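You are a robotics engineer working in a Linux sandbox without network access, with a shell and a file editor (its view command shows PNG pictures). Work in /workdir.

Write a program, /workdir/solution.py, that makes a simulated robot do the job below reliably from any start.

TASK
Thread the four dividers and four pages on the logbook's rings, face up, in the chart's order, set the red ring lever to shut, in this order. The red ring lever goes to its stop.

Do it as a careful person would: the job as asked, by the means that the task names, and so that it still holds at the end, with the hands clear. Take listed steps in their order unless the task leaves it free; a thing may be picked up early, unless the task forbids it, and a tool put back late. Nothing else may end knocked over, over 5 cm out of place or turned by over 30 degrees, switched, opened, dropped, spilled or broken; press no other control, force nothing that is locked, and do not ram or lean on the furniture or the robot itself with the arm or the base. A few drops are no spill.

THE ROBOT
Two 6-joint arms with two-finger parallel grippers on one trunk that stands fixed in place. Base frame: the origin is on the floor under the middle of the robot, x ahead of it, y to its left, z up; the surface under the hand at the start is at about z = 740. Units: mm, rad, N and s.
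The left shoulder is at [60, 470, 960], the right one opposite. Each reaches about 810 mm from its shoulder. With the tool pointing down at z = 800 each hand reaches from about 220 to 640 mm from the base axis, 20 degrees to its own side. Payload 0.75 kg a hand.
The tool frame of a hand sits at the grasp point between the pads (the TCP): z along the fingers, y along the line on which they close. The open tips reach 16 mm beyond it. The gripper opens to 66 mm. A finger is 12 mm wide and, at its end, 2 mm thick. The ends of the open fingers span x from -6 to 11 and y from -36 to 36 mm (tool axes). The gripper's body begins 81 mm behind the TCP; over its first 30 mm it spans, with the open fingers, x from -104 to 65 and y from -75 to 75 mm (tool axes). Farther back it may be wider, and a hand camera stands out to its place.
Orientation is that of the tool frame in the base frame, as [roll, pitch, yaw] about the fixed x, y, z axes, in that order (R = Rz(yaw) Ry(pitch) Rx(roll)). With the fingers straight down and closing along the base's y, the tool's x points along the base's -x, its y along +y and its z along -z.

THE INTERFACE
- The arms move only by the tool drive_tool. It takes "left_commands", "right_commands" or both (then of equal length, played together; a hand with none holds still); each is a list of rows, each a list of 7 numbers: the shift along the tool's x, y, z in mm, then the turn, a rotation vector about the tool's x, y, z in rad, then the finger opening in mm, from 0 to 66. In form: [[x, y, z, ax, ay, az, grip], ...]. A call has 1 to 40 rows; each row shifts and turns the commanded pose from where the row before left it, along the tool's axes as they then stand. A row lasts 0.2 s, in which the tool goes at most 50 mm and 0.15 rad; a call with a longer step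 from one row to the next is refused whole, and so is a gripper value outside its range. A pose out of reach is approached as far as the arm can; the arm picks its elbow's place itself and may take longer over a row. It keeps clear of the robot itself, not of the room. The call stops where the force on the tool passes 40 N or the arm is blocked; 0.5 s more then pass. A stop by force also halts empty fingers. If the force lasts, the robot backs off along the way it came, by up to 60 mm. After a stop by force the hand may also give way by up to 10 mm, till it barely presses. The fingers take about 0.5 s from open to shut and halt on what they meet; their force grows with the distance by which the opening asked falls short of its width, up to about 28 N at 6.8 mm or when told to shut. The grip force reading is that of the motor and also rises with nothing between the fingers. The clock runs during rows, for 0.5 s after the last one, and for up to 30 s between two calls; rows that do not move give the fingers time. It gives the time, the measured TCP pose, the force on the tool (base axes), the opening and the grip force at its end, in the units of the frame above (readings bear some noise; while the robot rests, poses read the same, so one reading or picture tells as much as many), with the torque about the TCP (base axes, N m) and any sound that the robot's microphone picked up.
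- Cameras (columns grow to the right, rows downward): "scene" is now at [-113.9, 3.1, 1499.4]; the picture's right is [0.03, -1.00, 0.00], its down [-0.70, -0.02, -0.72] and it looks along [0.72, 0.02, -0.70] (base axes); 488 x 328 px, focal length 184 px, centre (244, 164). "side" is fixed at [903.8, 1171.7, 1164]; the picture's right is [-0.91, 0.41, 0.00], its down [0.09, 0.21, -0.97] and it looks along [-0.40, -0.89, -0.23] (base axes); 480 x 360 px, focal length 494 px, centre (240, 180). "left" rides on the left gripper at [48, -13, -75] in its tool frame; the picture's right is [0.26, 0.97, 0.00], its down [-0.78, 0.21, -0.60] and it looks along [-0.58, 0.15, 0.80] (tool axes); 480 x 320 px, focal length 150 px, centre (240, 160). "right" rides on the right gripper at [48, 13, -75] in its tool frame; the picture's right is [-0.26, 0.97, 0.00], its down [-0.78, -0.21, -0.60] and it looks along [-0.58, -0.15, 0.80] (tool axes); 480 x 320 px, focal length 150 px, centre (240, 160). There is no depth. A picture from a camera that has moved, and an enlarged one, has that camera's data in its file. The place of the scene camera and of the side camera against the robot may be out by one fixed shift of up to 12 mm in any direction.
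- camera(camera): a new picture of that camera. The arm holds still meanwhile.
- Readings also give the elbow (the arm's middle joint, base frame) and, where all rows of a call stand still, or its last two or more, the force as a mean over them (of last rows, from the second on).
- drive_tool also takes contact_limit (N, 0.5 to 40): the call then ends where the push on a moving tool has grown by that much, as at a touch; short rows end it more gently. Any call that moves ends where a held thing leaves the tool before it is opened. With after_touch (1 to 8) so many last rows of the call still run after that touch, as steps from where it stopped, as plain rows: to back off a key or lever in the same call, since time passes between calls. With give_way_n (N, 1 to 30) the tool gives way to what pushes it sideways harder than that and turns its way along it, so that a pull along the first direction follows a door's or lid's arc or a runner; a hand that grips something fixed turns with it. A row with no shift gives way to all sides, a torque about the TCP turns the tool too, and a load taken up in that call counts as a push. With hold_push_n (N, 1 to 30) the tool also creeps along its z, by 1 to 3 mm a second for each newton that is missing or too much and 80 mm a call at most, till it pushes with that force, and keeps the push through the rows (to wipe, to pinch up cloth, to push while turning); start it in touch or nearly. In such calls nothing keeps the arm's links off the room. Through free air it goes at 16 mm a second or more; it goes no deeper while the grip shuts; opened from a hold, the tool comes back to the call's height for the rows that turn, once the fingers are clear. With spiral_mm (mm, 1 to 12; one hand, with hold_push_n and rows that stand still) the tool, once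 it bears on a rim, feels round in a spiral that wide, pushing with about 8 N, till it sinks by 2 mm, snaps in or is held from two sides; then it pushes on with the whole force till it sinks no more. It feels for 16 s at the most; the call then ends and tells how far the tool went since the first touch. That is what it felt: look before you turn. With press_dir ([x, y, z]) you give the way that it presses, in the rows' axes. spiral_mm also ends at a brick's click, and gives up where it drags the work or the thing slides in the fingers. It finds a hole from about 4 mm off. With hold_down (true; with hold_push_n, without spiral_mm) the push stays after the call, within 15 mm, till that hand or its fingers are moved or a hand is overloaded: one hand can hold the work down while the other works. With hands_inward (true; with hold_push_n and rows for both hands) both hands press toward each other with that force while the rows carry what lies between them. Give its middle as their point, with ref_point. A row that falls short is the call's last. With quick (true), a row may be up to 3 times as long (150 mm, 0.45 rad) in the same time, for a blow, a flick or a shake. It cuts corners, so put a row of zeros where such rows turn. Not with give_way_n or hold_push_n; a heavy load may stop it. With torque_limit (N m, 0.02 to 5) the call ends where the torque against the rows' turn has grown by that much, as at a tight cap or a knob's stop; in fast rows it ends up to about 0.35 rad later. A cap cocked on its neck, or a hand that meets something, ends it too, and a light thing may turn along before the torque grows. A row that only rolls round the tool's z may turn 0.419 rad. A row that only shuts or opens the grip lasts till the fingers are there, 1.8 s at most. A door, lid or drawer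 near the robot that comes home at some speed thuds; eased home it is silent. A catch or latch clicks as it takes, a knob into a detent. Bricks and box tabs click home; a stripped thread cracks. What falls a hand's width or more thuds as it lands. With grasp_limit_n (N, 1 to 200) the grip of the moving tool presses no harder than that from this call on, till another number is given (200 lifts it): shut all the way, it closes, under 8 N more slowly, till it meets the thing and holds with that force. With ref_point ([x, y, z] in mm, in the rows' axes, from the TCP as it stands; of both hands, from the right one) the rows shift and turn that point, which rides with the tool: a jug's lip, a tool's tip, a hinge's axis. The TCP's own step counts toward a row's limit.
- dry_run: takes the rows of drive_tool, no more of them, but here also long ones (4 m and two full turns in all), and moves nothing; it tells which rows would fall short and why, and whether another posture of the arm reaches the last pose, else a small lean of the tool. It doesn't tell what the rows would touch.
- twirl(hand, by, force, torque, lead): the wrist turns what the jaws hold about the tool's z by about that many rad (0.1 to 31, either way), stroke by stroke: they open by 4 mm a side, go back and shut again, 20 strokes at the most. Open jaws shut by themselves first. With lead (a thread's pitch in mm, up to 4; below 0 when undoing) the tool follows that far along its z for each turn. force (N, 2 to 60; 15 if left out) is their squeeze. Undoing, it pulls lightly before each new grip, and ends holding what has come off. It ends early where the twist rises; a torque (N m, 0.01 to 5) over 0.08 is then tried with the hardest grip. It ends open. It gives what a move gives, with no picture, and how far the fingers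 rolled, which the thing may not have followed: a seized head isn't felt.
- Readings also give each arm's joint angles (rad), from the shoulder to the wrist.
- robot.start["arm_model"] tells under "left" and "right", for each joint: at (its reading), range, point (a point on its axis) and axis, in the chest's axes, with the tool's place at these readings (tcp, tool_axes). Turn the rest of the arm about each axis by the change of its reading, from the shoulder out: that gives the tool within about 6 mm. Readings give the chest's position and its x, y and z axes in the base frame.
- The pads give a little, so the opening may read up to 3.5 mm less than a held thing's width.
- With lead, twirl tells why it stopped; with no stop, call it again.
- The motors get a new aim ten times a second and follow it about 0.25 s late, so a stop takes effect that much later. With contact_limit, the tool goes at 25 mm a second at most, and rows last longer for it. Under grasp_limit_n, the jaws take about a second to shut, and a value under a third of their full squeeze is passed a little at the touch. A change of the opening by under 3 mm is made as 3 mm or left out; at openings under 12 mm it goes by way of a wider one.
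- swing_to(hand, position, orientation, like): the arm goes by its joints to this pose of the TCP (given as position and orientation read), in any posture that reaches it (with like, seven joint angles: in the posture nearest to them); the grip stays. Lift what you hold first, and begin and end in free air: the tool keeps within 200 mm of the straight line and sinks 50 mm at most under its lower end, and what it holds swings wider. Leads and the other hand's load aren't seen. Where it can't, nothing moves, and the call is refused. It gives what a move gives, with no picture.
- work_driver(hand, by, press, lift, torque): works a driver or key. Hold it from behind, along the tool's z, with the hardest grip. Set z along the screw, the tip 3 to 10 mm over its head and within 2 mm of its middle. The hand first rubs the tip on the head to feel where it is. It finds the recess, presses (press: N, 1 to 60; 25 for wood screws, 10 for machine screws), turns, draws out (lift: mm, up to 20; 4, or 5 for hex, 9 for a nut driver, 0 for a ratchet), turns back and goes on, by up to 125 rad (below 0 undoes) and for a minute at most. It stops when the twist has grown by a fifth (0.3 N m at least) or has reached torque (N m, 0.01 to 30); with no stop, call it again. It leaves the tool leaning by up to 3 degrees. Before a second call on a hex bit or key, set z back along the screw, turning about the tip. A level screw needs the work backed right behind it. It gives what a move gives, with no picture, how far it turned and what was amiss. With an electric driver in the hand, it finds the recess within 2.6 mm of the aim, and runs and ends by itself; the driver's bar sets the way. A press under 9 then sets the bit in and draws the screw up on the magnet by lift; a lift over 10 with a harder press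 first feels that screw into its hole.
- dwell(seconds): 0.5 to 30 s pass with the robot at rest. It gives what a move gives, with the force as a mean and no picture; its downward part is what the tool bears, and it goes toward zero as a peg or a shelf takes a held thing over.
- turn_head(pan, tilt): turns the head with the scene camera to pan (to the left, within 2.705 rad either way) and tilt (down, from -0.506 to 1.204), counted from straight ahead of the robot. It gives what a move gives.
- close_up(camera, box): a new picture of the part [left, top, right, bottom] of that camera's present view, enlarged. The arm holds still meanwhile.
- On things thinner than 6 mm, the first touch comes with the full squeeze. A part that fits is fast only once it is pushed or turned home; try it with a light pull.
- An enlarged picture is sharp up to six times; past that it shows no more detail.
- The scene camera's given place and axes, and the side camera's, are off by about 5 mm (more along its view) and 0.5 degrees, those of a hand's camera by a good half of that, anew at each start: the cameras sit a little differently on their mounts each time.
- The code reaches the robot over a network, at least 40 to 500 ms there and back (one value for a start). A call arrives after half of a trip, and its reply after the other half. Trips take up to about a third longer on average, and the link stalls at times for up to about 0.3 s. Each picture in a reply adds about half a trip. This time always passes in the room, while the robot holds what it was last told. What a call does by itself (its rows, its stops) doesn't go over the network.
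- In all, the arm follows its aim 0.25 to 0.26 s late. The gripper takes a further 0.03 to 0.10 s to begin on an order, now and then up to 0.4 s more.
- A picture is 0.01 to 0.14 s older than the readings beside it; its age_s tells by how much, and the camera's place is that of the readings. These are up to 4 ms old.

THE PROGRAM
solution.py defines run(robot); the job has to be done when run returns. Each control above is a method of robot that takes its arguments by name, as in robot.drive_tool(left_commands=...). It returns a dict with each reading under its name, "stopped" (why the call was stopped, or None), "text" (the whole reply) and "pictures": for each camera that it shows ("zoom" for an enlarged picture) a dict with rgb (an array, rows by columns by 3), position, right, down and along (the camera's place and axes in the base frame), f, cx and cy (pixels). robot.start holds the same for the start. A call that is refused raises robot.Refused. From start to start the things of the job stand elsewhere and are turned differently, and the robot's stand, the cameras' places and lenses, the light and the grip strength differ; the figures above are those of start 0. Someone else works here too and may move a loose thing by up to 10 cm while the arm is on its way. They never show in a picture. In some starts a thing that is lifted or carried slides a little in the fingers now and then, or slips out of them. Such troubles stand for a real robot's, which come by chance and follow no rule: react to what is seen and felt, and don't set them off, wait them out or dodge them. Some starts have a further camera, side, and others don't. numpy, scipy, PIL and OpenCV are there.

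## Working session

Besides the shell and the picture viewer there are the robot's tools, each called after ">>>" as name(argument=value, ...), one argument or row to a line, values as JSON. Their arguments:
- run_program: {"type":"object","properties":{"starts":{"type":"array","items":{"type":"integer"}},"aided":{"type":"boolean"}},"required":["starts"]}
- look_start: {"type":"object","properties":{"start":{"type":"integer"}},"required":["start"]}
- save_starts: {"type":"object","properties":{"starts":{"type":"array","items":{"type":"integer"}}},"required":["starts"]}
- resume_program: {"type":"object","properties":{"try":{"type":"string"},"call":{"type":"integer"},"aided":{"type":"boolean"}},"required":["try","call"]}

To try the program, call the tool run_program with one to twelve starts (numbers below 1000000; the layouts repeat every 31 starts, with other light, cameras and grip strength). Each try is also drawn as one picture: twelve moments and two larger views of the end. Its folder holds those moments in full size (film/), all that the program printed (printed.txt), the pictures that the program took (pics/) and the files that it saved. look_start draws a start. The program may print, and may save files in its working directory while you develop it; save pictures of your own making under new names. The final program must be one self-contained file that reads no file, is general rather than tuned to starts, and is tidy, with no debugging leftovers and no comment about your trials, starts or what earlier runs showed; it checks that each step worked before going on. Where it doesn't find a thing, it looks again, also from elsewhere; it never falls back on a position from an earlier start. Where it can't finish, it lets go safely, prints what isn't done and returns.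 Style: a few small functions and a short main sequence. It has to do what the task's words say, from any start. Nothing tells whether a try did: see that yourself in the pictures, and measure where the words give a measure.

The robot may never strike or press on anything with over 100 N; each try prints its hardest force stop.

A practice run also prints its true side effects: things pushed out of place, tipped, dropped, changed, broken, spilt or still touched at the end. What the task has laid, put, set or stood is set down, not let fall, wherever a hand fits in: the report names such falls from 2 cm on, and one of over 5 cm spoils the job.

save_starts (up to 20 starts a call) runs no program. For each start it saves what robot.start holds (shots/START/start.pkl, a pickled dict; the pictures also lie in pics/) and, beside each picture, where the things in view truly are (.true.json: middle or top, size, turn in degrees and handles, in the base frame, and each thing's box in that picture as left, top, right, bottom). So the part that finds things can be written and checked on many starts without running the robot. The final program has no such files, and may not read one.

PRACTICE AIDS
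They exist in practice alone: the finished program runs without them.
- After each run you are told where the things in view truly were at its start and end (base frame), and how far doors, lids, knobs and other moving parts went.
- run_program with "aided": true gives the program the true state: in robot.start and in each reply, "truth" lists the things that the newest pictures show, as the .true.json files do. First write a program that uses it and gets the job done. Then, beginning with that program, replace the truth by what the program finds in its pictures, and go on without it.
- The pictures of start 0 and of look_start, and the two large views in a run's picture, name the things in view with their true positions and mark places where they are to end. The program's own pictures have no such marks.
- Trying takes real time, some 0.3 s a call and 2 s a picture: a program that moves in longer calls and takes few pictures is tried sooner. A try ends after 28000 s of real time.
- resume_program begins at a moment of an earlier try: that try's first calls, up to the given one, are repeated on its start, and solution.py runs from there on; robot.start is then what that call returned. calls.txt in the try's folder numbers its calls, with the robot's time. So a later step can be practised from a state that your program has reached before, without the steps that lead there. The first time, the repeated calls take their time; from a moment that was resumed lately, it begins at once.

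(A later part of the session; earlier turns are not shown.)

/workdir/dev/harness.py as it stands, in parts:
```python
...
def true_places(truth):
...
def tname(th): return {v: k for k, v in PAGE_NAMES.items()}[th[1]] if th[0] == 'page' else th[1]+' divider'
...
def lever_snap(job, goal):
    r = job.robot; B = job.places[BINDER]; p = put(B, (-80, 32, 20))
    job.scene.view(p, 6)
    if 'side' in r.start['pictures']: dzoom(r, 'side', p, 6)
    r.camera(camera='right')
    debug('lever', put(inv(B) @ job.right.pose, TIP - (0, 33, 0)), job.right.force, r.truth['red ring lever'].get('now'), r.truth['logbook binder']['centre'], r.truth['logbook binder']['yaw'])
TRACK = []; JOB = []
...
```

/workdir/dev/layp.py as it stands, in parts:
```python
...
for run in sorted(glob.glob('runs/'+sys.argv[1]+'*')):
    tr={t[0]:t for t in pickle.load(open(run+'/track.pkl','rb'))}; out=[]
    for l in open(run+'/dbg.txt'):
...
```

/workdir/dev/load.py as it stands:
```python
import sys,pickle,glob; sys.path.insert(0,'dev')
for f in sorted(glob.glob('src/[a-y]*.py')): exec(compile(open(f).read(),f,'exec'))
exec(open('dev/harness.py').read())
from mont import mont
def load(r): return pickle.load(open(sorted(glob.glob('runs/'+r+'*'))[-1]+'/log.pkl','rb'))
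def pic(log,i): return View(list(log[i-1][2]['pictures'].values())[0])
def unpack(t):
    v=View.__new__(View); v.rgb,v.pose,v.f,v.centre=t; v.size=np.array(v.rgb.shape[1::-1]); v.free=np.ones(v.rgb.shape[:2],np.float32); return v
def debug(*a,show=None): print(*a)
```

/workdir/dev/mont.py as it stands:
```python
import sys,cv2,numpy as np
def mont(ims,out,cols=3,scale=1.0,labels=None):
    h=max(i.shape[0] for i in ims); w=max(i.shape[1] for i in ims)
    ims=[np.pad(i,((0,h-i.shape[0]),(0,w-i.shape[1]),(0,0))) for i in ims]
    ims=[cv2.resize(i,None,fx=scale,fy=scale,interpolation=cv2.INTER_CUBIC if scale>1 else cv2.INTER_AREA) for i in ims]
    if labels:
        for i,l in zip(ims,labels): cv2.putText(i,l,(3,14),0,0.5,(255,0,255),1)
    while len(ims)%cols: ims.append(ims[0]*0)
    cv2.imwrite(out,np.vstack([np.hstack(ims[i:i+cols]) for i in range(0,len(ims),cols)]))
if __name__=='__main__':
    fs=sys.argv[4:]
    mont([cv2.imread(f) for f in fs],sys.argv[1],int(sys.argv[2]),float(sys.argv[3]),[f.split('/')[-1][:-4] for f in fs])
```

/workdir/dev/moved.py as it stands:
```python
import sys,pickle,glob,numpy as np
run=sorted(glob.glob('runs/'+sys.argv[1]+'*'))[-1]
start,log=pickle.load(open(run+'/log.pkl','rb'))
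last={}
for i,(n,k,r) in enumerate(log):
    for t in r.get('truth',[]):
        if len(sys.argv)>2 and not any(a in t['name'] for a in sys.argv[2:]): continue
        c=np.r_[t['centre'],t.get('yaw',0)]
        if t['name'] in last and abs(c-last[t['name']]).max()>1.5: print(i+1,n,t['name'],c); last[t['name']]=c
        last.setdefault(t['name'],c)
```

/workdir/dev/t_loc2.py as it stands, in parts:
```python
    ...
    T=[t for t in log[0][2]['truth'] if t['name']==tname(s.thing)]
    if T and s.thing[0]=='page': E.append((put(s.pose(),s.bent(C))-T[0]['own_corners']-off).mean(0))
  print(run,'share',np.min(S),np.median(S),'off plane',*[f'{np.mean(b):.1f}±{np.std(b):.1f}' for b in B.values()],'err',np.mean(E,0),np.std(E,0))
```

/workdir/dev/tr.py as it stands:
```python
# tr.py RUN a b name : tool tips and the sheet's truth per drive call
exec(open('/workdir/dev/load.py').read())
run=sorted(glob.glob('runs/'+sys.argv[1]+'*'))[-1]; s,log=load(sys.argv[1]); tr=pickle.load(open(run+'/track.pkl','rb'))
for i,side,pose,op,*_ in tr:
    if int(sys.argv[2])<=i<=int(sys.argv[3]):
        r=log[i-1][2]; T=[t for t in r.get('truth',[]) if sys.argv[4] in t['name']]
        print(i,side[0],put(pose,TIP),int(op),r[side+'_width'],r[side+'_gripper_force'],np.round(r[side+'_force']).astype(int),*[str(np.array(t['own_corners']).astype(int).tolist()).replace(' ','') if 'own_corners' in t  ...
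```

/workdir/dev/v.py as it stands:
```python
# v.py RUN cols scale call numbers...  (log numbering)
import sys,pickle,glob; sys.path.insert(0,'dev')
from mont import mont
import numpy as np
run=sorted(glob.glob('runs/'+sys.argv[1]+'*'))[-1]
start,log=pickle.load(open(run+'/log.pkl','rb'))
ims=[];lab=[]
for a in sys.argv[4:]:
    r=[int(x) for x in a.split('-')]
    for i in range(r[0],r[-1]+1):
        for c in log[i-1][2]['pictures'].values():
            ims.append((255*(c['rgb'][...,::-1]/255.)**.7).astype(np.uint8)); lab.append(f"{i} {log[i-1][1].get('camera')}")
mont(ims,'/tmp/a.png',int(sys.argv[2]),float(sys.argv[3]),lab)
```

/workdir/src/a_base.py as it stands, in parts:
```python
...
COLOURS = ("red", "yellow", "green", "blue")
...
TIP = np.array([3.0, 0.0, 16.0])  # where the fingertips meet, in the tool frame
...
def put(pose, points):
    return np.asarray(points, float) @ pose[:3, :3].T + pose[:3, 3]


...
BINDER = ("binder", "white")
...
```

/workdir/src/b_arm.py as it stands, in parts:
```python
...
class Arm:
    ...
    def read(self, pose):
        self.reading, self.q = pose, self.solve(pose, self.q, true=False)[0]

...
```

```bash
cd /workdir && python3 dev/moved.py 032_start43 cameras | cut -c1-100 | tail -22;  python3 dev/moved.py 032_start18 cameras "red div" | cut -c1-100 | tail -32; sed -n '/^466/,/^545/p' runs/032_start18/dbg.txt | cut -c1-150
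```

```text
223 drive_tool cameras page [382. 434. 762.   0.]
224 drive_tool cameras page [383. 431. 765.   0.]
226 drive_tool cameras page [390. 442. 927.   0.]
227 drive_tool cameras page [353. -22. 938.   0.]
228 drive_tool cameras page [356. -24. 938.   0.]
236 drive_tool cameras page [353. -25. 938.   0.]
238 drive_tool cameras page [ 510. -125.  915.    0.]
240 drive_tool cameras page [ 512. -126.  915.    0.]
243 drive_tool cameras page [511. -75. 847.   0.]
247 drive_tool cameras page [515. -65. 840.   0.]
248 drive_tool cameras page [519. -66. 813.   0.]
251 drive_tool cameras page [518. -66. 803.   0.]
252 drive_tool cameras page [519. -65. 805.   0.]
255 drive_tool cameras page [519. -73. 783.   0.]
258 drive_tool cameras page [519. -76. 775.   0.]
259 drive_tool cameras page [515. -81. 747.   0.]
469 drive_tool cameras page [517. -82. 747.   0.]
546 drive_tool cameras page [518. -80. 749.   0.]
548 drive_tool cameras page [517. -78. 747.   0.]
549 drive_tool cameras page [518. -81. 748.   0.]
551 drive_tool cameras page [507. -90. 748.   0.]
271 drive_tool cameras page [502. -56. 814.   0.]
274 drive_tool cameras page [501. -54. 805.   0.]
275 drive_tool cameras page [503. -58. 803.   0.]
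276 drive_tool cameras page [499. -57. 800.   0.]
279 drive_tool cameras page [503. -55. 807.   0.]
280 drive_tool cameras page [500. -56. 804.   0.]
289 drive_tool cameras page [504. -62. 789.   0.]
292 drive_tool cameras page [504. -65. 776.   0.]
293 drive_tool cameras page [501. -73. 747.   0.]
441 drive_tool red divider [ 538. -255.  789.  -72.]
444 drive_tool red divider [ 534. -259.  788.  -74.]
447 drive_tool red divider [ 537. -261.  788.  -73.]
448 drive_tool red divider [ 537. -260.  786.  -73.]
484 drive_tool red divider [ 565. -240.  925.  -68.]
485 drive_tool red divider [355. -10. 931. -90.]
494 drive_tool red divider [357.  -9. 931. -90.]
497 drive_tool red divider [355.  -9. 931. -90.]
505 drive_tool red divider [ 509. -128.  902.  -80.]
509 camera red divider [ 511. -128.  903.  -80.]
510 drive_tool red divider [500. -79. 836. -80.]
514 drive_tool red divider [503. -71. 833. -80.]
515 drive_tool red divider [505. -72. 810. -80.]
518 drive_tool red divider [503. -73. 796. -80.]
519 drive_tool red divider [504. -71. 800. -80.]
523 drive_tool red divider [505. -70. 788. -80.]
524 close_up cameras page [504. -73. 747.   0.]
525 close_up red divider [506. -70. 786. -80.]
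526 drive_tool red divider [507. -73. 774. -80.]
527 drive_tool cameras page [508. -74. 772.   0.]
527 drive_tool red divider [507. -75. 779. -80.]
528 drive_tool cameras page [510. -87. 797.   0.]
528 drive_tool red divider [500. -73. 800. -75.]
466 check ('divider', 'red') 0.3 [-15.7   6.2  -0.7]
470 check ('divider', 'red') 0.88 [ 0.1 -0.1 -0.1]
471 grip ('divider', 'red') [12.  12.   1.  30.  36.   0.  34.   9.  13.8]
473 fix right [ 1.4  0.2 -1.4  0.4 -0.1 -0.1] 1.8 114 125
475 fix right [ 0.3  0.3 -0.5  0.1 -0.1 -0.2] 0.9 72 81
475 target 1.0 [-0.1 -0.1  0. ]
487 fix right [ 0.1 -0.6  0.5  0.1  0.2  0.3] 0.9 225 241
488 fix left [ 0.8 -0.   0.  -0.2  0.1  0.1] 0.4 82 85
489 sheet [ 0.1  2.5 -6.   0.  -0.5  0.  -0.  -0.   0.  -0.   0.   0. ] 0.94
493 width 0.5 0.7
498 fix left [ 0.6  0.2  0.5  0.   0.2 -0.1] 0.5 80 80
499 fix right [ 0.2 -0.1  1.2 -0.   0.1 -0.1] 0.7 107 123
500 sheet [ 0.2  2.7  0.4 -0.1 -0.4 -0.4 -0.  -0.   0.  -0.   0.   0. ] 0.92
502 width 0.7 0.5
506 watch 190
508 check ('binder', 'white') 0.91 [-0. -0. -0.]
509 fix left [ 0.1  0.2 -0.   0.1  0.  -0.1] 0.4 120 127
511 fix right [-1.1 -1.1 -1.2  0.   0.4  0.4] 1.7 209 237
513 binder [0.  0.  0.  0.  0.1 0.3] 0.95
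513 sheet [-3.1 -0.3 -0.4  0.2 -0.8 -0.   0.  -0.  -0.   0.  -0.  -0. ] 0.89
513 rims [ 0.4 -0.3 -0.4  0.3 -0.3 -0.6] [[13, 8], [14, 10]]
513 holes [-3.1 -7.2 42.5 -3.1 -7.4 42.1]
513 pitch 28
517 binder [-0.   0.   0.   0.1  0.1  0.1] 0.96
517 sheet [ 0.1 -0.8 -1.  -0.2  0.1  0.  -0.   0.   0.   0.  -0.  -0. ] 0.92
517 rims [ 0.3 -0.2 -0.2  0.2 -0.1 -0.2] [[16, 10], [15, 8]]
517 holes [ 2.2 -1.7 16.   2.1 -1.5 16.4]
522 binder [-0.  -0.  -0.   0.1  0.1  0. ] 0.96
522 sheet [-0.2  0.1  0.3  0.  -0.   0.  -0.   0.   0.   0.  -0.   0. ] 0.9
522 rims [-0.  -0.3 -0.3 -0.3 -0.6  0.2] [[15, 14], [13, 8]]
522 holes [ 0.4 -0.   7.1  0.1 -0.   7.8]
525 binder [ 1.4 -0.5  0.   0.1 -0.   0.1] 0.97
525 sheet [ 0.8  0.1 -0.4  0.2 -0.2 -0.2 -0.   0.   0.   0.  -0.   0. ] 0.89
525 rims [-0.3 -0.4  0.2 -0.4 -0.5  0.4] [[13, 11], [12, 12]]
525 holes [ 1.8  0.7 -6.5  1.7  0.4 -5.5]
525 HOLES ('divider', 'red') 0 [ 1.8  0.7 -6.5  1.7  0.4 -5.5]
525 pitch 39
525 lay [-60. -93.  13.]
531 check ('binder', 'white') 0.82 [ -0.2 -29.8   1.9]
532 check ('divider', 'red') 0.16 [-4.2 15.1  3.6]
536 check ('divider', 'red') 0.08 [-2.  -3.9 -4.7]
537 check ('divider', 'red') 0.16 [10.5  0.3 -0.2]
541 check ('divider', 'red') 0.08 [-3.4 -1.   1.9]
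542 check ('divider', 'red') 0.08 [-11.7  -5.1  -2.8]
546 check ('divider', 'red') 0.11 [ 7.   5.3 -6.7]
547 check ('divider', 'red') 0.03 [ 1.1  0.6 -1.8]
554 check ('binder', 'white') 0.83 [-0.1 -0.1  0. ]
555 check ('divider', 'red') 0.13 [-4.2 14.9  3.7]
559 check ('divider', 'red') 0.11 [ 5.4  6.4 -7.7]
560 check ('divider', 'red') 0.11 [ 5.8  7.  -8.6]
564 check ('divider', 'red') 0.03 [-0.8 -0.9  1.8]
565 check ('divider', 'red') 0.03 [ 0.1 -1.3  1.4]
569 check ('divider', 'red') 0.05 [11.5  5.8 -7.5]
570 check ('divider', 'red') 0.11 [ 6.8  6.3 -7.8]
577 check ('binder', 'white') 0.83 [-0.  0. -0.]
578 check ('divider', 'red') 0.11 [-4.3 15.1  3.6]
582 check ('divider', 'red') 0.11 [ 1.6  1.8 -2.2]
583 check ('divider', 'red') 0.05 [11.1  4.9 -9.1]
587 check ('divider', 'red') 0.18 [ 2.7 -4.2 -3.7]
588 check ('divider', 'red') 0.03 [-0.4 -1.1  1.6]
592 check ('divider', 'red') 0.03 [-0.6  0.8 -1.6]
593 check ('divider', 'red') 0.05 [11.1  5.2 -8.5]
600 check ('binder', 'white') 0.83 [0.  0.1 0. ]
601 check ('divider', 'red') 0.13 [-4.3 15.   3.7]
605 check ('divider', 'red') 0.08 [10.   0.4  0.2]
606 check ('divider', 'red') 0.11 [ 5.7  5.7 -9.4]
610 check ('divider', 'red') 0.11 [-3.2 -1.5  3.7]
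611 check ('divider', 'red') 0.08 [-3.9 -0.8  1.9]
615 check ('divider', 'red') 0.11 [ 6.2  4.5 -5.7]
616 check ('divider', 'red') 0.05 [-0.2  0.5 -1.7]
623 check ('binder', 'white') 0.84 [ 0. -0. -0.]
624 check ('divider', 'red') 0.16 [-1.6 12.9  1.4]
```

```bash
cd /workdir && python3 dev/tr.py 032_start43 536 556 cameras | cut -c1-200; grep lever runs/032_start43/dbg.txt; python3 dev/v.py 032_start43 3 1.0 537-558
```

```text
537 r [417.2  -7.  778.1] 36 36.1 0.0 [0 1 1] [[432,-30,747],[430,-138,747],[601,-141,747],[603,-33,747]]
539 r [432.9  -6.6 749.2] 36 36.1 0.0 [1 0 0] [[432,-31,747],[430,-138,747],[601,-141,747],[603,-33,747]]
540 r [431.4  -8.  747.8] 36 36.1 0.1 [-1 -2  0] [[432,-31,747],[430,-139,747],[601,-141,747],[603,-33,747]]
541 r [430.8  -7.3 747.7] 36 36.1 0.1 [-1 -2 -1] [[432,-31,747],[430,-139,747],[601,-141,747],[603,-33,747]]
542 r [430.9  -7.1 747.8] 0 16.9 32.9 [0 2 0] [[432,-30,747],[430,-138,747],[601,-141,747],[603,-33,747]]
544 r [431.5  -7.5 751.3] 0 16.9 32.7 [0 1 0] [[432,-31,747],[431,-139,747],[602,-141,747],[603,-33,747]]
546 r [432.2  -6.7 755.3] 0 16.9 33.2 [-3 -5 -2] [[432,-31,746],[433,-138,751],[603,-137,753],[603,-29,747]]
548 r [434.4  -5.8 758.9] 0 16.9 32.9 [-2 -1 -2] [[432,-29,746],[433,-136,750],[603,-136,749],[602,-28,746]]
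549 r [435.8  -7.2 758.4] 0 16.9 33.4 [1 1 0] [[433,-30,745],[432,-138,748],[603,-140,751],[603,-32,745]]
551 r [436.5  -6.7 760.9] 0 16.9 33.3 [-3 -4 -2] [[436,-22,745],[412,-127,751],[577,-166,745],[598,-60,745]]
553 r [436.8  -7.2 760.9] 36 36.1 0.2 [5 6 0] [[436,-22,745],[412,-127,750],[576,-165,743],[598,-60,745]]
554 r [432.1 -13.7 768.9] 36 36.1 0.1 [ 1 -1 -3] [[436,-21,745],[411,-126,750],[577,-166,745],[598,-60,745]]
555 r [428.8 -11.9 821.2] 36 36.1 0.1 [ 2  6 -2] [[436,-23,745],[413,-126,759],[577,-166,750],[598,-61,745]]
556 r [ 332.3 -472.5 1026. ] 66 66.0 0.2 [5 1 2] [[436,-23,745],[413,-127,750],[578,-165,747],[598,-60,745]]
534 lever pitch 44
543 lever [-89.9  32.2   5.2] [ 0.3  1.6 -0.3] 45.0 [518.0, -73.0, 756.0] -90.0
545 lever [-89.4  31.8   8.7] [ 0.4  1.3 -0.1] 34.3 [518.0, -73.0, 756.0] -90.0
547 lever [-88.6  32.6  12.7] [-3.1 -5.  -2.5] 23.4 [517.0, -73.0, 756.0] -90.0
550 lever [-85.   32.1  15.8] [0.8 1.1 0.1] 9.3 [517.0, -75.0, 756.0] -91.0
552 lever [-84.4  32.6  18.3] [-2.8 -3.9 -1.6] -0.0 [516.0, -74.0, 756.0] -90.0
```

View /tmp/a.png

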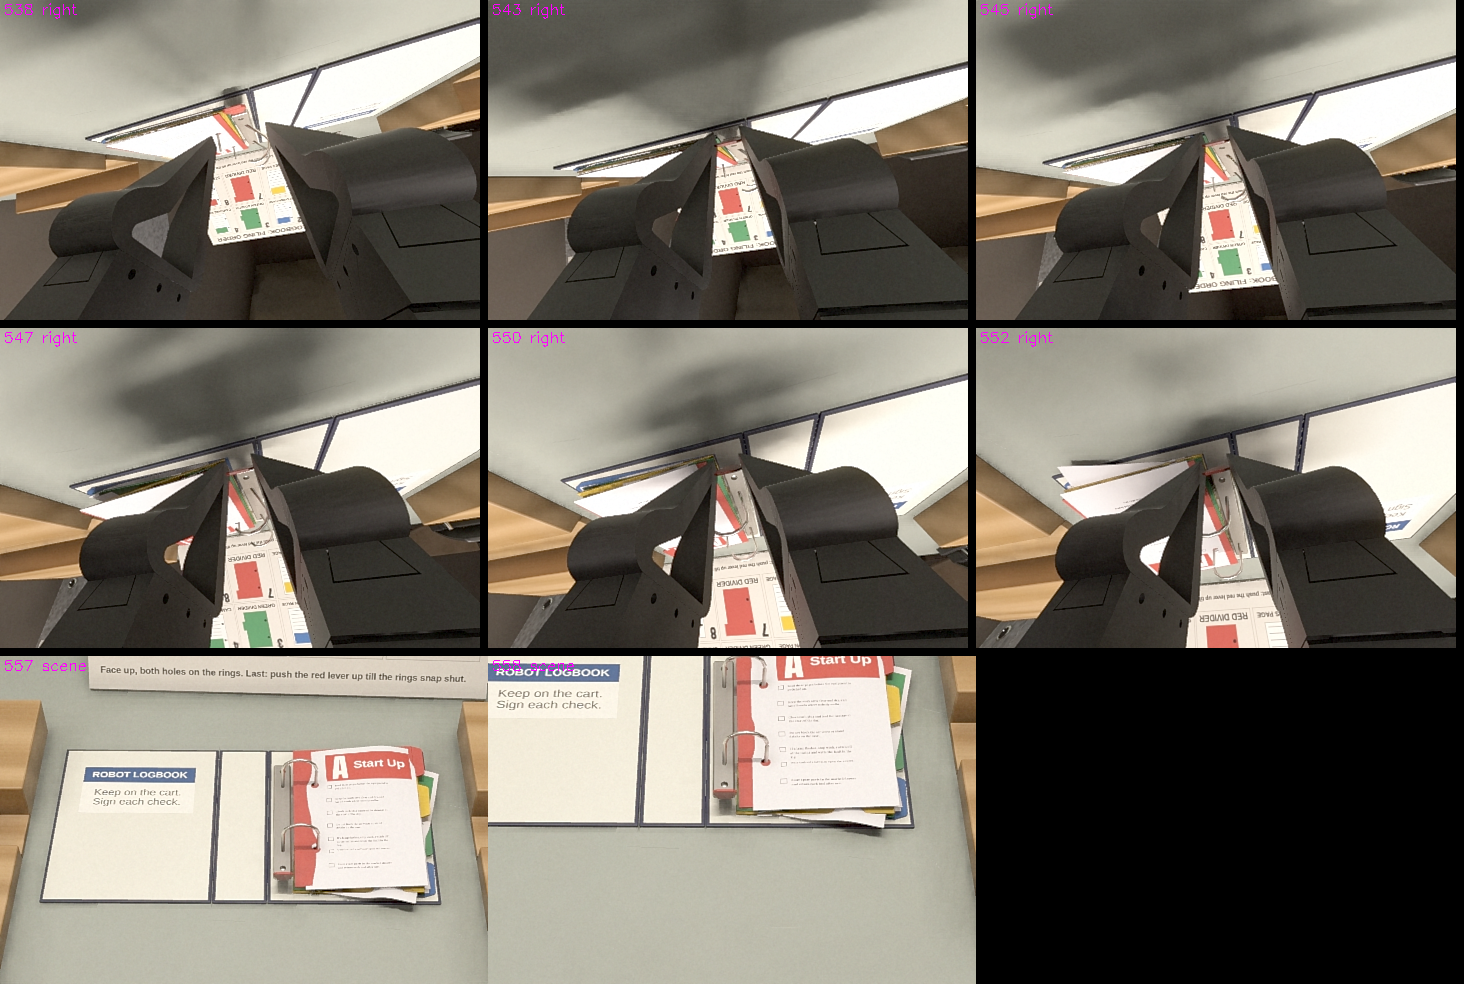

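```bash
cd /workdir && cat dev/aims.py; python3 - <<'E'
exec(open('dev/load.py').read())
s,log=load('032_start43')
for i in range(539,557):
    n,k,r=log[i-1]
    if n=='drive_tool':
        rows=np.array(k['right_commands']); print(i,len(rows),rows[:,:6].sum(0)*[1,1,1,57,57,57],r['right_position'],np.array(r['right_joint angles']).round(2).tolist(),r['text'].split('\n')[0][:200], [l for l in r['text'].split('\n')[1:] if not l.startswith(('left','right','chest','head','time'))])
        T={t['name']:t for t in r['truth']}; print('    ',[(T[c+' divider']['centre'],T[c+' divider'].get('yaw'),T[c+' divider'].get('tilt')) for c in COLOURS])
print(s['arm_model']['right']['range'])
E
```

```text
# aims.py RUN a b side: commanded poses (integrated from rows) and their gap to the deck
exec(open('/workdir/dev/load.py').read())
st,log=load(sys.argv[1]); side=sys.argv[4]
class R: start=st
arm=Arm(R,side); aim=arm.aim; q=arm.q
for i,(n,k,r) in enumerate(log):
    if n=='swing_to' and k['hand']==side: aim=frame(k['position'],Rotation.from_euler('xyz',k['orientation']).as_matrix())
    rows=k.get(side+'_commands',[]); a=aim
    for j,row in enumerate(rows):
        a=a@step(row); q=arm.solve(a,q,False)[0]
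        if int(sys.argv[2])<=i+1<=int(sys.argv[3]) and (j in (0,) or j>=len(rows)-2):
            b=put(a,hand_points(arm.sign,26)[1])
            print(i+1,n,j+1,a[:3,3],np.round(q,3).tolist(),round(gap_to(b,FURNITURE[1:]),1))
    if n!='dry_run': aim=a
    else: q=arm.solve(aim,q,False)[0]
539 7 [-1.1  3.  25.5 -0.8 -0.6  0.7] [418.2, -8.7, 761.3] [1.13, 0.93, 0.0, 1.33, -1.09, 0.82, 1.92] time: 840.9 []
     [([518.0, -86.0, 750.0], -89.0, 0), ([516.0, -86.0, 748.0], -91.0, 0), ([516.0, -85.0, 746.0], -92.0, 0), ([516.0, -85.0, 744.0], -92.0, 0)]
540 4 [ 0.8 -0.2 -0.3  0.1  0.1 -0. ] [416.7, -10.1, 759.9] [1.14, 0.93, 0.0, 1.34, -1.09, 0.82, 1.92] time: 842.2 []
     [([518.0, -87.0, 750.0], -89.0, 0), ([516.0, -86.0, 748.0], -91.0, 0), ([516.0, -85.0, 746.0], -92.0, 0), ([516.0, -85.0, 744.0], -92.0, 0)]
541 4 [ 0.3  0.1 -0.3  0.   0.1  0. ] [416.2, -9.4, 759.9] [1.14, 0.93, 0.0, 1.33, -1.08, 0.82, 1.91] time: 843.6 []
     [([518.0, -86.0, 750.0], -89.0, 0), ([516.0, -86.0, 748.0], -91.0, 0), ([516.0, -85.0, 746.0], -92.0, 0), ([516.0, -85.0, 744.0], -92.0, 0)]
542 2 [ 0. -0. -0. -0. -0.  0.] [416.3, -9.2, 760.0] [1.14, 0.93, 0.0, 1.33, -1.08, 0.82, 1.91] time: 844.8 []
     [([518.0, -86.0, 750.0], -89.0, 0), ([516.0, -85.0, 748.0], -91.0, 0), ([516.0, -85.0, 746.0], -92.0, 0), ([516.0, -85.0, 744.0], -92.0, 0)]
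544 12 [-8.2  0.8 -0.5  0.2 10.7  0.2] [419.9, -8.8, 765.8] [1.08, 0.91, 0.0, 1.26, -0.76, 0.81, 1.59] time: 847.8 []
     [([518.0, -87.0, 750.0], -89.0, 0), ([516.0, -86.0, 748.0], -91.0, 0), ([516.0, -85.0, 746.0], -92.0, 0), ([516.0, -85.0, 744.0], -92.0, 0)]
546 11 [-5.   0.3 -3.4  0.1 10.7 -0.1] [424.2, -7.5, 771.4] [1.02, 0.92, 0.0, 1.13, -0.44, 0.9, 1.29] time: 850.6 []
     [([516.0, -86.0, 759.0], -91.0, 5), ([517.0, -83.0, 755.0], -90.0, 7), ([517.0, -84.0, 748.0], -91.0, 2), ([515.0, -85.0, 744.0], -92.0, 0)]
548 10 [-4.6 -0.2 -2.7  0.2 10.7 -0.2] [429.8, -6.3, 775.7] [0.96, 0.99, 0.0, 0.94, -0.2, 1.08, 1.05] time: 853.3 []
     [([519.0, -84.0, 754.0], -89.0, 3), ([516.0, -82.0, 751.0], -90.0, 4), ([517.0, -82.0, 747.0], -90.0, 1), ([515.0, -84.0, 744.0], -92.0, 0)]
549 4 [ 0.3 -0.5  0.1  0.1 -0.   0. ] [431.1, -7.7, 775.2] [0.96, 0.99, 0.0, 0.95, -0.21, 1.07, 1.07] time: 854.6 []
     [([521.0, -86.0, 754.0], -88.0, 4), ([517.0, -84.0, 751.0], -91.0, 4), ([517.0, -85.0, 747.0], -91.0, 1), ([515.0, -87.0, 744.0], -93.0, 0)]
551 11 [-3.7 -0.1 -2.2  0.1 10.9 -0.3] [435.2, -7.1, 777.7] [0.9, 1.11, 0.0, 0.67, -0.02, 1.33, 0.91] time: 857.5 []
     [([520.0, -85.0, 754.0], -88.0, 4), ([516.0, -83.0, 751.0], -90.0, 5), ([517.0, -84.0, 748.0], -90.0, 1), ([514.0, -86.0, 744.0], -93.0, 0)]
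553 2 [ 0. -0. -0. -0. -0.  0.] [435.5, -7.6, 777.7] [0.9, 1.11, 0.0, 0.67, -0.02, 1.33, 0.91] time: 858.8 []
     [([519.0, -85.0, 754.0], -88.0, 3), ([515.0, -84.0, 751.0], -91.0, 4), ([516.0, -84.0, 747.0], -91.0, 1), ([514.0, -86.0, 744.0], -93.0, 0)]
554 1 [  1.7  -1.7 -23.9   0.5   0.4  -0.2] [431.1, -13.6, 785.5] [0.9, 1.1, 0.0, 0.67, -0.02, 1.38, 0.91] time: 859.5 []
     [([519.0, -85.0, 754.0], -88.0, 3), ([515.0, -84.0, 750.0], -91.0, 4), ([516.0, -84.0, 747.0], -91.0, 1), ([514.0, -86.0, 744.0], -93.0, 0)]
555 8 [ -5.7  -5.2 -50.1  -2.3 -43.    3.9] [414.4, -13.0, 833.8] [1.14, 0.77, 0.0, 1.35, -0.96, 0.91, 1.73] time: 861.7 []
     [([519.0, -87.0, 755.0], -88.0, 4), ([515.0, -86.0, 750.0], -91.0, 4), ([516.0, -86.0, 747.0], -91.0, 1), ([515.0, -88.0, 744.0], -92.0, 0)]
556 19 [ -14.8 -493.6  -48.7    2.9   44.   -10.2] [333.2, -474.3, 1042.2] [-0.03, -0.29, 0.0, 1.93, 0.02, 1.49, -0.02] time: 866.1 []
     [([518.0, -85.0, 754.0], -90.0, 4), ([514.0, -86.0, 751.0], -92.0, 4), ([515.0, -87.0, 747.0], -92.0, 1), ([515.0, -87.0, 744.0], -92.0, 0)]
[[-3.05433, 3.05433], [-1.81514, 1.22173], [0.0, 0.0], [0.03491, 3.10669], [-3.05433, 3.05433], [-1.8326, 2.19911], [-3.05433, 3.05433]]
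```

```bash
cd /workdir && python3 - <<'E'
exec(open('dev/load.py').read())
ims=[]
for name,idx in (('032_start43',(538,543,545,547,550,552)),):
    s,log=load(name)
    for i in idx:
        c=list(log[i-1][2]['pictures'].values())[0]['rgb'][70:190,90:290,::-1]
        ims.append(cv2.resize((255*(c/255.)**.8).astype(np.uint8),None,fx=3.5,fy=3.5,interpolation=cv2.INTER_CUBIC)[::-1,::-1].copy())
    for i in (52,):
        c=list(log[i][2]['pictures'].values())[0]['rgb'][...,::-1]; ims.append(cv2.resize(c,(700,420)))
        c=list(log[17][2]['pictures'].values())[0]['rgb'][160:280,180:380,::-1]; ims.append(cv2.resize(c,(700,420)))
mont(ims,'/tmp/a.png',2,1,['']*len(ims))
E
for r in runs/03[12]*; do echo $r $(grep "lever pitch" $r/dbg.txt | cut -d' ' -f4) $(grep "lever \[" $r/dbg.txt | head -1 | cut -c10-32); done
```

```text
runs/031_start13 60 [-89.2 30.4 4.5] [
runs/031_start15 60 [-89.8 31. 5.6] [0
runs/031_start17
runs/031_start20
runs/031_start22 48 [-90.5 31.7 4.9] [1
runs/031_start27
runs/031_start37 60 [-89.9 30.8 4.5] [2
runs/031_start43
runs/032_start17 60 [-87.5 31.5 6.8] [0
runs/032_start18
runs/032_start20 60 [-90.1 30.8 4.9] [0
runs/032_start22 48 [-89.5 30.8 5.5] [-
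runs/032_start24 60 [-90.8 30.4 6.5] [-
runs/032_start27 60 [-90.4 32.2 5. ] [0
runs/032_start43 44 [-89.9 32.2 5.2] [
runs/032_start9 60 [-90. 30.9 4. ] [
```

View /tmp/a.png

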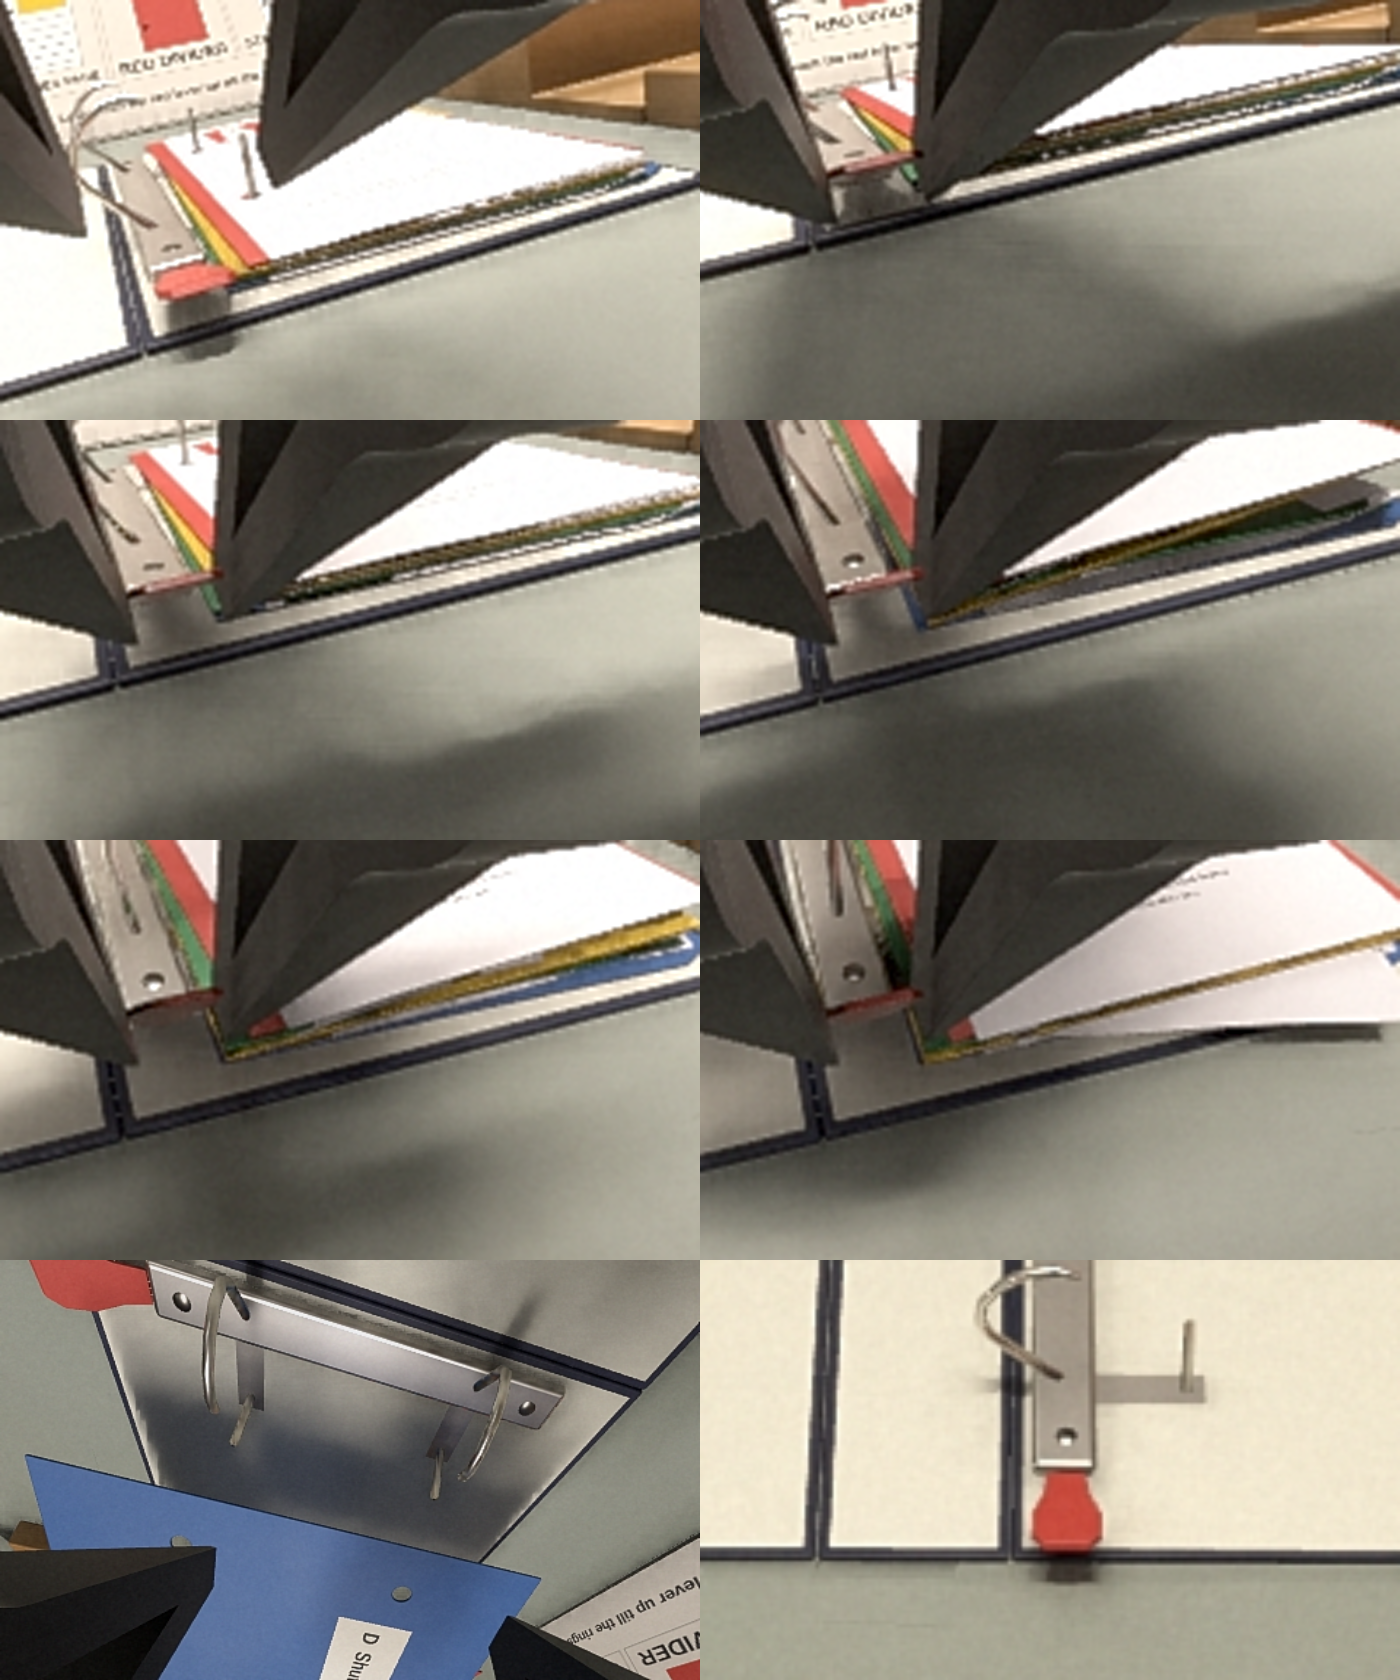

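```bash
cd /workdir && cat > dev/lev.py <<'E'
exec(open('dev/load.py').read())
for run in sorted(glob.glob('runs/'+sys.argv[1]+'*')):
    L=[l for l in open(run+'/dbg.txt') if ' lever [' in l]
    if not L: continue
    s,log=pickle.load(open(run+'/log.pkl','rb')); out=[]
    for l in L:
        T={t['name']:t for t in log[int(l.split()[0])-2][2]['truth']}
        out.append(l[l.index('['):l.index(']')+1].replace('  ',' ')+f" {l.split(']')[2].split()[0]} t{max(T[c+' divider']['tilt'] for c in COLOURS)}")
    b=T['logbook binder']['yaw']
    print(run[5:],*out,[int(T[c+' divider']['yaw']-b) for c in COLOURS])
E
python3 dev/lev.py 03 | cut -c1-220
```

```text
031_start13 [-89.2 30.4  4.5] 45.0 t0 [-88.4 33.  9.5] 34.6 t1 [-88.7 31.8 10.8] 23.2 t0 [-86.3 32.3 13.8] 11.4 t0 [-84.3 32.5 18.2] -0.0 t1 [1, 1, -1, -2]
031_start15 [-89.8 31.  5.6] 45.0 t0 [-89.1 30.3  8.5] 36.0 t0 [-88.6 32.1 12.3] 26.3 t0 [-86.8 32.5 14.5] 14.9 t0 [-84.9 32.7 17.3] 3.1 t0 [0, -2, -2, -3]
031_start22 [-90.5 31.7  4.9] 45.0 t0 [-90.4 30.8  8.1] 39.0 t0 [-91.  30.1 10.7] 27.8 t0 [-87.3 31.3 15.7] 15.7 t1 [-84.4 33.4 17.6] 0.1 t0 [-1, -1, -1, 0]
031_start37 [-89.9 30.8  4.5] 45.0 t0 [-90.2 30.2  6.9] 38.1 t0 [-88.2 32.2 11. ] 29.3 t1 [-86.6 32.5 13.5] 17.2 t0 [-84.  32.7 17.1] 3.3 t0 [0, -1, 0, -1]
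032_start17 [-87.5 31.5  6.8] 44.9 t0 [-89.3 30.3  9.2] 36.7 t0 [-88.5 32.6 11.3] 26.1 t0 [-86.6 32.3 14.1] 13.8 t0 [-85.  32.7 16.7] 0.2 t0 [-1, -1, -2, -2]
032_start20 [-90.1 30.8  4.9] 45.0 t0 [-90.6 30.8  7. ] 40.4 t0 [-89.3 31.3 10.7] 30.1 t0 [-87.3 31.7 15.6] 17.2 t1 [-84.7 33.4 18.2] -0.0 t0 [-1, 0, -1, -1]
032_start22 [-89.5 30.8  5.5] 45.0 t0 [-89.6 30.9  8.2] 35.9 t0 [-88.6 31.5 11.4] 25.2 t0 [-87.3 32.1 14.7] 12.3 t0 [-84.1 33.5 19.2] -0.0 t0 [1, -1, -1, -2]
032_start24 [-90.8 30.4  6.5] 45.0 t0 [-89.9 31.5  9.2] 36.0 t0 [-88.  31.9 13.3] 25.7 t0 [-86.5 31.7 15.6] 14.0 t0 [-83.2 32.7 18.7] 0.2 t0 [0, 1, 0, 0]
032_start27 [-90.4 32.2  5. ] 45.0 t0 [-89.7 30.5  8.1] 36.0 t0 [-89.1 31.3 11.4] 25.7 t0 [-87.  32.4 14.1] 14.2 t0 [-84.6 32.1 18.3] 2.9 t0 [0, 0, 0, 0]
032_start43 [-89.9 32.2  5.2] 45.0 t0 [-89.4 31.8  8.7] 34.3 t0 [-88.6 32.6 12.7] 23.4 t7 [-85.  32.1 15.8] 9.3 t4 [-84.4 32.6 18.3] -0.0 t5 [2, 0, 0, -3]
032_start9 [-90.  30.9  4. ] 45.0 t0 [-89.8 30.7  7.6] 36.9 t0 [-89.  31.1 11.5] 26.1 t0 [-87.  30.9 16.6] 13.3 t1 [-84.3 32.8 19. ] 0.8 t0 [-1, -1, 0, 0]
```

```bash
cd /workdir && cat > dev/pile.py <<'E'
exec(open('/workdir/dev/load.py').read())
run=sorted(glob.glob('runs/'+sys.argv[1]+'*'))[-1]; s,log=load(sys.argv[1]); tr={t[0]:t for t in pickle.load(open(run+'/track.pkl','rb'))}
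T={}
for i,(n,k,r) in enumerate(log,1):
    T.update({t['name']:t for t in r.get('truth',[])})
    if int(sys.argv[2])<=i<=int(sys.argv[3]) and n=='drive_tool':
        B=inv(true_places(T)[BINDER]); out=[]
        for th in [(k,c) for c in COLOURS[::-1] for k in ('divider','page')]:
            t=T[tname(th)]; c=put(B,t['centre'])
            if abs(c[1]+44)<60 and abs(c[0])<60: out.append(th[1][0]+th[0][0]+(f"({c[0]:.0f},{c[1]+44:.0f},{c[2]:.0f})t{t['tilt']}" if th[0]=='divider' else '['+','.join(f'{z:.0f}' for z in put(B,t['own_corners'])[:,2])+']'))
        print(i,tr[i][1][0],put(B@tr[i][2],TIP),int(tr[i][3]),*out)
E
python3 dev/pile.py 032_start18 514 530; python3 dev/pile.py 032_start18 430 464;  python3 dev/v.py 032_start18 3 1.0 521 522 524 525 531 532
```

```text
514 r [-55.5 -77.9 107.6] 0 bd(-3,-1,1)t0 bp[2,2,2,2] gd(-1,0,3)t0 gp[4,4,4,4] yd(-3,-1,5)t0 yp[6,6,6,6] rd(-0,5,90)t28
515 r [-54.1 -79.1  84.1] 0 bd(-3,-1,1)t0 bp[2,2,2,2] gd(-1,0,3)t0 gp[4,4,4,4] yd(-3,-1,5)t0 yp[6,6,6,6] rd(2,4,67)t28
518 r [-56.3 -78.9  71.1] 0 bd(-3,-1,1)t0 bp[2,2,2,2] gd(-1,0,3)t0 gp[4,4,4,4] yd(-3,-1,5)t0 yp[6,6,6,6] rd(-1,3,53)t28
519 r [-55.  -77.9  74.4] 0 bd(-3,-1,1)t0 bp[2,2,2,2] gd(-1,0,3)t0 gp[4,4,4,4] yd(-3,-1,5)t0 yp[6,6,6,6] rd(1,5,57)t28
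520 r [-55.4 -77.6  74.9] 0 bd(-3,-1,1)t0 bp[2,2,2,2] gd(-1,0,3)t0 gp[4,4,4,4] yd(-3,-1,5)t0 yp[6,6,6,6] rd(-0,5,58)t28
523 r [-54.4 -77.7  60.5] 0 bd(-4,-0,1)t0 bp[2,2,2,2] gd(-2,0,3)t0 gp[4,4,4,4] yd(-4,-0,5)t0 yp[6,6,6,6] rd(1,6,45)t27
526 r [-54.6 -76.6  59.6] 30 bd(-4,1,1)t0 bp[2,2,2,2] gd(-2,1,3)t0 gp[4,4,4,4] yd(-3,1,5)t0 yp[6,6,6,6] rd(2,4,31)t23
527 r [ -57.  -103.6   46.5] 30 bd(-3,-1,1)t0 bp[2,2,6,2] gd(0,-1,6)t4 gp[11,55,48,14] yd(-1,4,32)t27 yp[9,55,53,13] rd(-0,5,36)t24
528 r [ -65.3 -100.   138.7] 30 bd(-3,-1,1)t0 bp[3,11,6,2] gd(1,-2,9)t7 gp[20,101,100,19] yd(1,20,56)t57 yp[19,100,100,19] rd(-5,35,57)t48
529 l [-53.8 552.7 286.4] 66 bd(-3,-1,1)t0 bp[3,11,6,2] gd(1,-2,9)t8 gp[20,101,100,19] yd(1,20,56)t57 yp[19,100,100,19] rd(-5,35,57)t48
530 r [-248.  -360.3  282. ] 66 bd(-3,-1,1)t0 bp[3,11,6,2] gd(1,-2,9)t8 gp[20,101,100,19] yd(1,20,56)t57 yp[19,100,100,19] rd(-5,35,57)t48
430 r [  4.3 -66.5  87. ] 0 bd(-3,-1,1)t0 bp[2,2,2,2] gd(-1,0,3)t0 gp[4,4,4,4] yd(-3,-1,5)t0 yp[16,76,95,17]
431 r [  4.  -64.8  86.8] 0 bd(-3,-1,1)t0 bp[2,2,2,2] gd(-1,0,3)t0 gp[4,4,4,4] yd(-3,-1,5)t0 yp[17,75,95,17]
432 r [  3.6 -64.7  85.8] 0 bd(-3,-1,1)t0 bp[2,2,2,2] gd(-1,0,3)t0 gp[4,4,4,4] yd(-3,-1,5)t0 yp[16,75,94,16]
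435 r [  7.4 -75.7  70.6] 0 bd(-3,-1,1)t0 bp[2,2,2,2] gd(-1,0,3)t0 gp[4,4,4,4] yd(-3,-1,5)t0 yp[15,60,72,12]
438 r [  1.4 -77.3  59.9] 0 bd(-3,-1,1)t0 bp[2,2,2,2] gd(-1,0,3)t0 gp[4,4,4,4] yd(-3,-1,5)t0 yp[6,53,70,21]
441 r [ -4.6 -77.4  58. ] 0 bd(-3,-1,1)t0 bp[2,2,2,2] gd(-1,0,3)t0 gp[4,4,4,4] yd(-3,-1,5)t0 yp[6,51,72,26]
444 r [ -3.7 -81.7  58.2] 0 bd(-3,-1,1)t0 bp[2,2,2,2] gd(-1,0,3)t0 gp[4,4,4,4] yd(-3,-1,5)t0 yp[6,46,70,22]
447 r [ -3.5 -83.8  58.4] 0 bd(-3,-1,1)t0 bp[2,2,2,2] gd(-1,0,3)t0 gp[4,4,4,4] yd(-3,-1,5)t0 yp[6,49,72,26]
448 r [  2.8 -67.2  96.7] 0 bd(-3,-1,1)t0 bp[2,2,2,2] gd(-1,0,3)t0 gp[4,4,4,4] yd(-3,-1,5)t0 yp[27,85,106,28]
451 r [ -0.1 -64.7  84.4] 0 bd(-3,-1,1)t0 bp[2,2,2,2] gd(-1,0,3)t0 gp[4,4,4,4] yd(-3,-1,5)t0 yp[15,73,92,15]
452 r [  2.6 -68.7  84.7] 0 bd(-3,-1,1)t0 bp[2,2,2,2] gd(-1,0,3)t0 gp[4,4,4,4] yd(-3,-1,5)t0 yp[15,74,93,15]
453 r [  2.6 -65.4  87.6] 0 bd(-3,-1,1)t0 bp[2,2,2,2] gd(-1,0,3)t0 gp[4,4,4,4] yd(-3,-1,5)t0 yp[18,76,96,19]
456 r [  4.2 -74.6  66.3] 0 bd(-3,-1,1)t0 bp[2,2,2,2] gd(-1,0,3)t0 gp[4,4,4,4] yd(-3,-1,5)t0 yp[5,51,100,19]
459 r [  3.9 -74.6  66.1] 30 bd(-3,-1,1)t0 bp[2,2,2,2] gd(-1,0,3)t0 gp[4,4,4,4] yd(-3,-1,5)t0 yp[6,51,58,6]
460 r [ -56.1 -110.2   22.9] 30 bd(-3,-1,1)t0 bp[2,2,2,2] gd(-1,0,3)t0 gp[4,4,4,4] yd(-3,-1,5)t0 yp[6,6,6,6]
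461 r [ -65.8 -119.9  143.7] 30 bd(-3,-1,1)t0 bp[2,2,2,2] gd(-1,0,3)t0 gp[4,4,4,4] yd(-3,-1,5)t0 yp[6,6,6,6]
462 l [-74.7 521.  285.8] 66 bd(-3,-1,1)t0 bp[2,2,2,2] gd(-1,0,3)t0 gp[4,4,4,4] yd(-3,-1,5)t0 yp[6,6,6,6]
463 r [-234.7 -401.2  279.8] 66 bd(-3,-1,1)t0 bp[2,2,2,2] gd(-1,0,3)t0 gp[4,4,4,4] yd(-3,-1,5)t0 yp[6,6,6,6]
```

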